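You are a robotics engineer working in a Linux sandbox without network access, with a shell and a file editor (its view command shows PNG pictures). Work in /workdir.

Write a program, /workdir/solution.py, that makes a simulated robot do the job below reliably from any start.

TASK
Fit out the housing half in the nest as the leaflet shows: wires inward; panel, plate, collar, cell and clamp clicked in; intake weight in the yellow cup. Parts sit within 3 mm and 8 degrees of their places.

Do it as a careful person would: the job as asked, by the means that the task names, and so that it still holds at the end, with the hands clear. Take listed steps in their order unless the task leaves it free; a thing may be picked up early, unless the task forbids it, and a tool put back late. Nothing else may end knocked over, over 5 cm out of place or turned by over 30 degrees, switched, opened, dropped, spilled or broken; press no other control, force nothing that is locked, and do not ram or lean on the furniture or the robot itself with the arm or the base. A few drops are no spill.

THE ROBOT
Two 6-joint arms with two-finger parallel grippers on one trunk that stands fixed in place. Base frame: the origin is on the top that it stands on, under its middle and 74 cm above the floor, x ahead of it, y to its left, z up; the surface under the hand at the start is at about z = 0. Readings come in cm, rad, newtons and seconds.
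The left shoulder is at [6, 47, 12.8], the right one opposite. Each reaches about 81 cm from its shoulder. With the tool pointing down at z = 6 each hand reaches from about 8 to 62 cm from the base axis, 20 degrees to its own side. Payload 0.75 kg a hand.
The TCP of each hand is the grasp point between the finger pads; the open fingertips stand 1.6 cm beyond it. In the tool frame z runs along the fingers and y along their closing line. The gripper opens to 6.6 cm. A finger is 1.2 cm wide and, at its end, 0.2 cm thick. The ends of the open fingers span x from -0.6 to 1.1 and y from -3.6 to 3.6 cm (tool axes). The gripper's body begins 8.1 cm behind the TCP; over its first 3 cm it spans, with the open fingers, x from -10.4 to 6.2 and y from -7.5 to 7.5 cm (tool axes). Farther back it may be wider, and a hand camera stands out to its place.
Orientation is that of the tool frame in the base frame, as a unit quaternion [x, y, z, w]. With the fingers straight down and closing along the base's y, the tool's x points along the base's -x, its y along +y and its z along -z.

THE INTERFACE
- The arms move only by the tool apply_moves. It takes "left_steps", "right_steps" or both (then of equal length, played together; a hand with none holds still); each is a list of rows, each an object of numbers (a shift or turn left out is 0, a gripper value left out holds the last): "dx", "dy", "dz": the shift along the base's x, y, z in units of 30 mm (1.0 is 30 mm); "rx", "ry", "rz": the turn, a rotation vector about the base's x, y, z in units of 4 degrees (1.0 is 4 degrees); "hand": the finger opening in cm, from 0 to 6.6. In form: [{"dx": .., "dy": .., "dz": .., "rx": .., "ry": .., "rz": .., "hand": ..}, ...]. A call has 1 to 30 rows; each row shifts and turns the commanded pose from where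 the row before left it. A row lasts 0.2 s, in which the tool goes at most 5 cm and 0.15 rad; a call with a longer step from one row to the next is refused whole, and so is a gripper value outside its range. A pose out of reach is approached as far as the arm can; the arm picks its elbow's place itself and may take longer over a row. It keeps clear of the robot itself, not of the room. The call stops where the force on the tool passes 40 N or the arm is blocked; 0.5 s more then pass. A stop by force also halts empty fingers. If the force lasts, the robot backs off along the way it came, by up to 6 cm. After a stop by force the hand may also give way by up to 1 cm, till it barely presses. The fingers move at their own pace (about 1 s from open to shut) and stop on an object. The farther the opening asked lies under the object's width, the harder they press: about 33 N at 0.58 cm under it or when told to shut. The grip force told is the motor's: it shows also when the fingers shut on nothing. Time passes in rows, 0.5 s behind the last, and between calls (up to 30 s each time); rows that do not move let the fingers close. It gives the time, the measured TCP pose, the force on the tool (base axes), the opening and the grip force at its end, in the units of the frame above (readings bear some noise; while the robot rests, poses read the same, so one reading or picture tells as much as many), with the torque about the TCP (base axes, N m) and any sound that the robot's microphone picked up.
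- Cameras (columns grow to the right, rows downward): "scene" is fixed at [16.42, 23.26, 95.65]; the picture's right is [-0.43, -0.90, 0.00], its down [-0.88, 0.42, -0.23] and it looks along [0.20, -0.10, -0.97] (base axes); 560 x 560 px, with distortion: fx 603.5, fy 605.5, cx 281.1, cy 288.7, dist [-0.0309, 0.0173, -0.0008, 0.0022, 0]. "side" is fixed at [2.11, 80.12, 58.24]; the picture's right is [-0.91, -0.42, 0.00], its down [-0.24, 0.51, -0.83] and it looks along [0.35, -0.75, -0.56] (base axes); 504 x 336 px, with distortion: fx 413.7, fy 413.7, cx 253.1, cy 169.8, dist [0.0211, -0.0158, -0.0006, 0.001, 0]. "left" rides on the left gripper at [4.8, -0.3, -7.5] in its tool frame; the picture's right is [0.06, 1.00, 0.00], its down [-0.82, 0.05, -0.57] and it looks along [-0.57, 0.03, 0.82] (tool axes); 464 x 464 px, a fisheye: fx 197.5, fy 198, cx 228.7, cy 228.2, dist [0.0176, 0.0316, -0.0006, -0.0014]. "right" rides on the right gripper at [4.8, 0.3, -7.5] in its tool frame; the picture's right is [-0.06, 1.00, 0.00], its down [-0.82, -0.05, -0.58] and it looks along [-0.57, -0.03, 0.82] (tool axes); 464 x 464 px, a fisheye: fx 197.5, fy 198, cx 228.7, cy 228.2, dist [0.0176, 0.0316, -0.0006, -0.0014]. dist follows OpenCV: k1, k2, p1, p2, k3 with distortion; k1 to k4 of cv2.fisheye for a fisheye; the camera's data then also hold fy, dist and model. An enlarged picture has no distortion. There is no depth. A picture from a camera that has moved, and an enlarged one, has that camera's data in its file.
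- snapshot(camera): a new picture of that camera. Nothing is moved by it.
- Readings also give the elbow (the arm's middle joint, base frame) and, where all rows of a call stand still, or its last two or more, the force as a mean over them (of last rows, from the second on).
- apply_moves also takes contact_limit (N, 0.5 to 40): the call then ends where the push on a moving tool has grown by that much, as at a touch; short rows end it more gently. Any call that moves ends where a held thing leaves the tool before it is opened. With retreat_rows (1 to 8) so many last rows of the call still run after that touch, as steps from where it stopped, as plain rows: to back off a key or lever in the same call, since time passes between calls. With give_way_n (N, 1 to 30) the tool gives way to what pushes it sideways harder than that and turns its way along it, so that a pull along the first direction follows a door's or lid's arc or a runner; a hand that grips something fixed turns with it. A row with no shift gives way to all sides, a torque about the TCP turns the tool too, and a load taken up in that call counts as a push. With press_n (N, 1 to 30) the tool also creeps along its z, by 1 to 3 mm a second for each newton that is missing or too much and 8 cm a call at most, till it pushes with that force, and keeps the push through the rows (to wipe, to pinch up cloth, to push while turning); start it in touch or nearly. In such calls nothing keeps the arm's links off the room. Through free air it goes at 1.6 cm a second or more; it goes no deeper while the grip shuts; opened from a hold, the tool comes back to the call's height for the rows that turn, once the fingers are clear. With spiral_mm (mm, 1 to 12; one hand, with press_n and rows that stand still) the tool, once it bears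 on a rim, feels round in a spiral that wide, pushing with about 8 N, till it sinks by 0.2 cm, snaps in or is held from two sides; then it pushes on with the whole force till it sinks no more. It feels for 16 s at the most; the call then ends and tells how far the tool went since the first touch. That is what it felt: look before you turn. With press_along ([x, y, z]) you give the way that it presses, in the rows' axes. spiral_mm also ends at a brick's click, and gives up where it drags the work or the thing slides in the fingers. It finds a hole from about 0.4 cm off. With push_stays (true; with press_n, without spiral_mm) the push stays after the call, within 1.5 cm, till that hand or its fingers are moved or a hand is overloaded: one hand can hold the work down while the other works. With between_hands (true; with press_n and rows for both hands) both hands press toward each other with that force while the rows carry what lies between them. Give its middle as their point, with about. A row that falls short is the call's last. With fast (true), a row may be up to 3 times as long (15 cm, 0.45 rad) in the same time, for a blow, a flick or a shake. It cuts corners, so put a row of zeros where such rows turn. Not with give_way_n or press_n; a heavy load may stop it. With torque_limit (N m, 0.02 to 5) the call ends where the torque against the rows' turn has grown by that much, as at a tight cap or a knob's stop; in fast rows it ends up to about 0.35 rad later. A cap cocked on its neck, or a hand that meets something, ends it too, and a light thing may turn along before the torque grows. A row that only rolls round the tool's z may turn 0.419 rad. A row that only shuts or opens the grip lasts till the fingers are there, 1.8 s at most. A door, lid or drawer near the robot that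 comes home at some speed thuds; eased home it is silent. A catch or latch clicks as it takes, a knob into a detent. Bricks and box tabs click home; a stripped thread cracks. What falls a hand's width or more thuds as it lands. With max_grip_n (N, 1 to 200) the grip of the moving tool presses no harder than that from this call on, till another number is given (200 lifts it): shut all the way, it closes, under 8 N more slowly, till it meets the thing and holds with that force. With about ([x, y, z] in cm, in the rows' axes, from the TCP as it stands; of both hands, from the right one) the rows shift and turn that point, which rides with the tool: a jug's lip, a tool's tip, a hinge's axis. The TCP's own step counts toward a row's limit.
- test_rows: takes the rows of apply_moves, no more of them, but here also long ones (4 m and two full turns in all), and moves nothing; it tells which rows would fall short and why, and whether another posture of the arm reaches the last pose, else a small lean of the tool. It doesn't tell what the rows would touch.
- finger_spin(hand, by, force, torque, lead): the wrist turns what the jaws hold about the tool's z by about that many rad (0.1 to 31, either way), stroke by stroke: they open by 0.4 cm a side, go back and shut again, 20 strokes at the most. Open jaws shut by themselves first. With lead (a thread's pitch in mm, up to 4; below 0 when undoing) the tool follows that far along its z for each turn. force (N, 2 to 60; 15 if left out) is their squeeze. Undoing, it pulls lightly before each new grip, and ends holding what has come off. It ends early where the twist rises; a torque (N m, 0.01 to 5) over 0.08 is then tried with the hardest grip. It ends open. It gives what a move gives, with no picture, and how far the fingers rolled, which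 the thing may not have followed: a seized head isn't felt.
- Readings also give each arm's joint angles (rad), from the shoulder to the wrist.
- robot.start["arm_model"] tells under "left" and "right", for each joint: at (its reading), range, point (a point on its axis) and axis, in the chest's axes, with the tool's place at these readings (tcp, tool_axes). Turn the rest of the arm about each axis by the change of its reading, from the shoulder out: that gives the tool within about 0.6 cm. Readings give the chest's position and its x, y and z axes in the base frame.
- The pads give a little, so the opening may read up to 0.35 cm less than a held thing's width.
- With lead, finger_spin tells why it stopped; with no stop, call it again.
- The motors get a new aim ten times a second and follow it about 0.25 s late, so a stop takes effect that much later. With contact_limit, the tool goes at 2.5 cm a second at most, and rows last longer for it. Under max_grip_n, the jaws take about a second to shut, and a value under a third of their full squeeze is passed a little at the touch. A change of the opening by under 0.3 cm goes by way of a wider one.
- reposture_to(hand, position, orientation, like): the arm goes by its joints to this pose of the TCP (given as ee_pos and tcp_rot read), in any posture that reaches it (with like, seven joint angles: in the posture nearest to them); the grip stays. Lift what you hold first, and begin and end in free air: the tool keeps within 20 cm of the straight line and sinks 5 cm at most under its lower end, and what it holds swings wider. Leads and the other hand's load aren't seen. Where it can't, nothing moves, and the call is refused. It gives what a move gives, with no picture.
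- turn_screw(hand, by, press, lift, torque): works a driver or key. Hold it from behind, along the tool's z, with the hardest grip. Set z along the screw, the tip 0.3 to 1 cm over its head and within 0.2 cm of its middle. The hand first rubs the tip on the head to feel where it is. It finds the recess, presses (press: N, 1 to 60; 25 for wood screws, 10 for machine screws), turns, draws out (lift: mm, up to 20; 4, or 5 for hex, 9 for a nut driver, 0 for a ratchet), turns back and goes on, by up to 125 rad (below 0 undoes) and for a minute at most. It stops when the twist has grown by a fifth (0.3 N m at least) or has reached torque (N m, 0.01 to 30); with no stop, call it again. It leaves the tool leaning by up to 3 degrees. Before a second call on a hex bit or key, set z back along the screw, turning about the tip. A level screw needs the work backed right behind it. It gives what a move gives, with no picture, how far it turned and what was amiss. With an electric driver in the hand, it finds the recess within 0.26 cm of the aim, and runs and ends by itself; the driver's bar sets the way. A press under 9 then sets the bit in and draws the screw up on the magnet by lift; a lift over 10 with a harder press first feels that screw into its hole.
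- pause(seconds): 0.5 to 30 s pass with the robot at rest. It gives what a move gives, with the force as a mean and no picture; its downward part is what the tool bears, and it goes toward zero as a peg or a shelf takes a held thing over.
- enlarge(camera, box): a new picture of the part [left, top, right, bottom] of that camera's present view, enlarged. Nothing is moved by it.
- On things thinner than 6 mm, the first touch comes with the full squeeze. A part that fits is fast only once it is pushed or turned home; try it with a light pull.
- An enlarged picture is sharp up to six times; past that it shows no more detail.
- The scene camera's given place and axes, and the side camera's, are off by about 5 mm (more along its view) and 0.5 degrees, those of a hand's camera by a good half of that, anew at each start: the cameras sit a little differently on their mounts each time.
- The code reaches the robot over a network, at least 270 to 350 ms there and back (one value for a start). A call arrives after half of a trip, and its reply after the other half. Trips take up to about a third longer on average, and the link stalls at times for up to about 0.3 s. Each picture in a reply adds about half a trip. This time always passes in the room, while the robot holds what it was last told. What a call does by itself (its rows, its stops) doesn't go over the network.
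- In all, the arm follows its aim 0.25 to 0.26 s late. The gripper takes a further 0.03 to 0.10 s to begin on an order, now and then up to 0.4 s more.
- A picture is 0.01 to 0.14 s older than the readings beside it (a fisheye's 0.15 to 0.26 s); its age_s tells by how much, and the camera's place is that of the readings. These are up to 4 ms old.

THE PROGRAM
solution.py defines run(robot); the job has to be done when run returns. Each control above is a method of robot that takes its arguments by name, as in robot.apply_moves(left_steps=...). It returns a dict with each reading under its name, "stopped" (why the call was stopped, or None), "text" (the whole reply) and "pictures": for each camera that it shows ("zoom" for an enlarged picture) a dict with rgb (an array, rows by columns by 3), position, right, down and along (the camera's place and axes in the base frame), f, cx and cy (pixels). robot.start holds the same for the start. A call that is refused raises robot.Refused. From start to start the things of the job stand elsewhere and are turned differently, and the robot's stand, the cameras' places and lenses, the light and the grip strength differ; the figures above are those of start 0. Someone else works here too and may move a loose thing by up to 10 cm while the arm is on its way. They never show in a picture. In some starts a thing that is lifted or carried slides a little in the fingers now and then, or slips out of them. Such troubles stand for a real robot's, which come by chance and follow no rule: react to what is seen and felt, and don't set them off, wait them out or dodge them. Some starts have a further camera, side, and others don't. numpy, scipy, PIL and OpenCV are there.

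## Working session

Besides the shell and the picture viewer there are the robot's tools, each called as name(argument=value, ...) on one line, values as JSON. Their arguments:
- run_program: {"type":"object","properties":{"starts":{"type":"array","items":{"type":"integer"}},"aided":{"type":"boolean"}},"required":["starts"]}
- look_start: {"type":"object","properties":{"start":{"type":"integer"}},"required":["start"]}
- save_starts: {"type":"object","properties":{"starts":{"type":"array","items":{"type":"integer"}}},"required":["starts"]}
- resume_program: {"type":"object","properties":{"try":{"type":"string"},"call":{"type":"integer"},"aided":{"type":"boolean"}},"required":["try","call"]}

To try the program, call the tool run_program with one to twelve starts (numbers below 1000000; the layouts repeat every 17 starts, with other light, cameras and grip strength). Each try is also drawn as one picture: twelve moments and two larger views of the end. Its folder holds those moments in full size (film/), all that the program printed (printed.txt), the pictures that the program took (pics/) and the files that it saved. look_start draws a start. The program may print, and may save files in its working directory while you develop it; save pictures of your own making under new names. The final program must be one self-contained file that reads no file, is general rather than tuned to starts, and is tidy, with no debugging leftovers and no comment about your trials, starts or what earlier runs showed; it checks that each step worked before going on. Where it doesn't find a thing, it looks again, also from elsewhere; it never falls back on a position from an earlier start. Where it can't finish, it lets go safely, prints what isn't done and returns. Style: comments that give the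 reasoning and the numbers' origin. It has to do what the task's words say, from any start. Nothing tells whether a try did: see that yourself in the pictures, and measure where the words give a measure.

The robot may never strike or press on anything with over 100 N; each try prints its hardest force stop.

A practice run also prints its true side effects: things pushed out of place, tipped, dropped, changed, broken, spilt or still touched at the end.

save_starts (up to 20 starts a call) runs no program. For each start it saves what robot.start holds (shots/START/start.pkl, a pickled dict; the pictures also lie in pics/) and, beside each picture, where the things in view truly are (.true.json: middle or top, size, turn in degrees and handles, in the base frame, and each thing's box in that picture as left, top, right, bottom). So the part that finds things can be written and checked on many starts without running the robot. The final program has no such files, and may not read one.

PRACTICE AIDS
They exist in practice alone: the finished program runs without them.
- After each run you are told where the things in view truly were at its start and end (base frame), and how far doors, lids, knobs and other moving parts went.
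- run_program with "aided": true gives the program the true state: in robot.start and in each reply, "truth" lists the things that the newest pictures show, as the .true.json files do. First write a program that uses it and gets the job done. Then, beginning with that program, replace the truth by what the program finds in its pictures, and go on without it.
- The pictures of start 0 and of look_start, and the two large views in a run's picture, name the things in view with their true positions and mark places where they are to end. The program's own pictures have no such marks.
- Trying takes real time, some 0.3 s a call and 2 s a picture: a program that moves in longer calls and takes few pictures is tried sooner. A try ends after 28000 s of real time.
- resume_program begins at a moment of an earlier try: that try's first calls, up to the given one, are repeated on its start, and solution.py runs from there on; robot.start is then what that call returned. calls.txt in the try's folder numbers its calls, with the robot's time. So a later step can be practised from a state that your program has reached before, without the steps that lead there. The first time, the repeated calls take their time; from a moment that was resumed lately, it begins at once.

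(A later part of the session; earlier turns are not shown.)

View /workdir/tmp/final073.png

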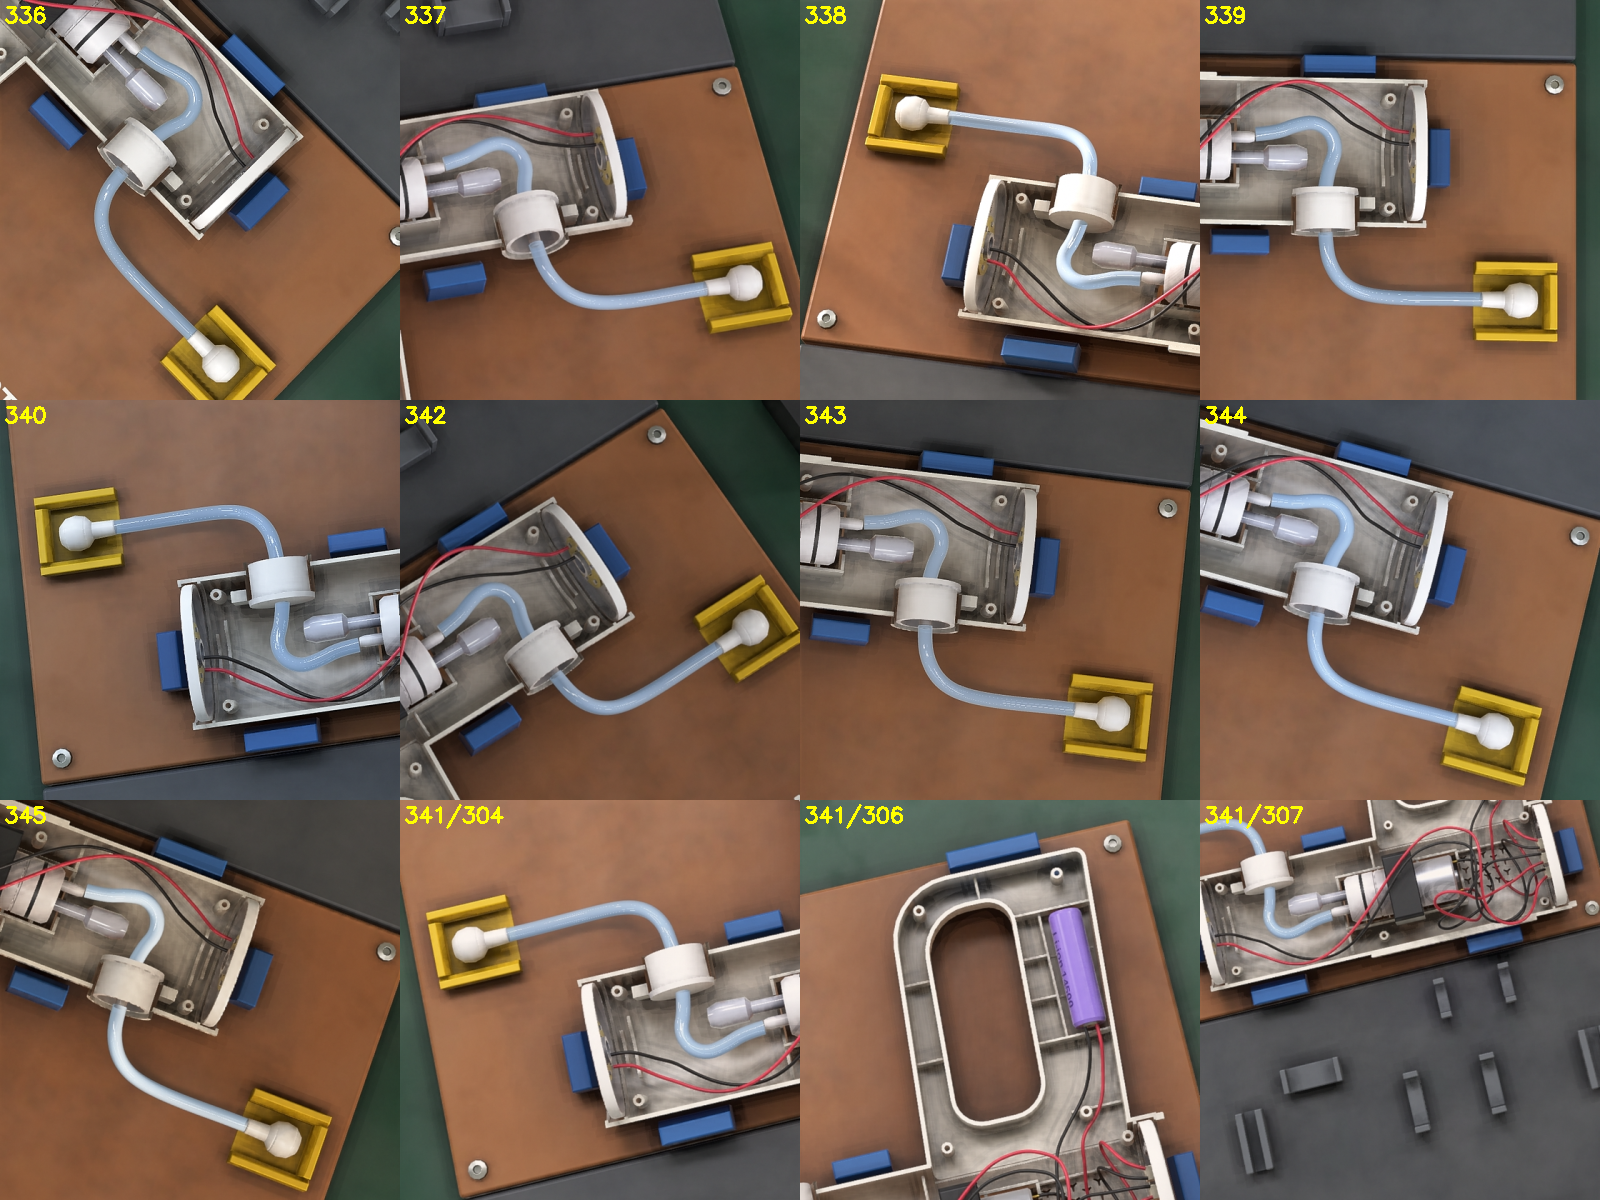

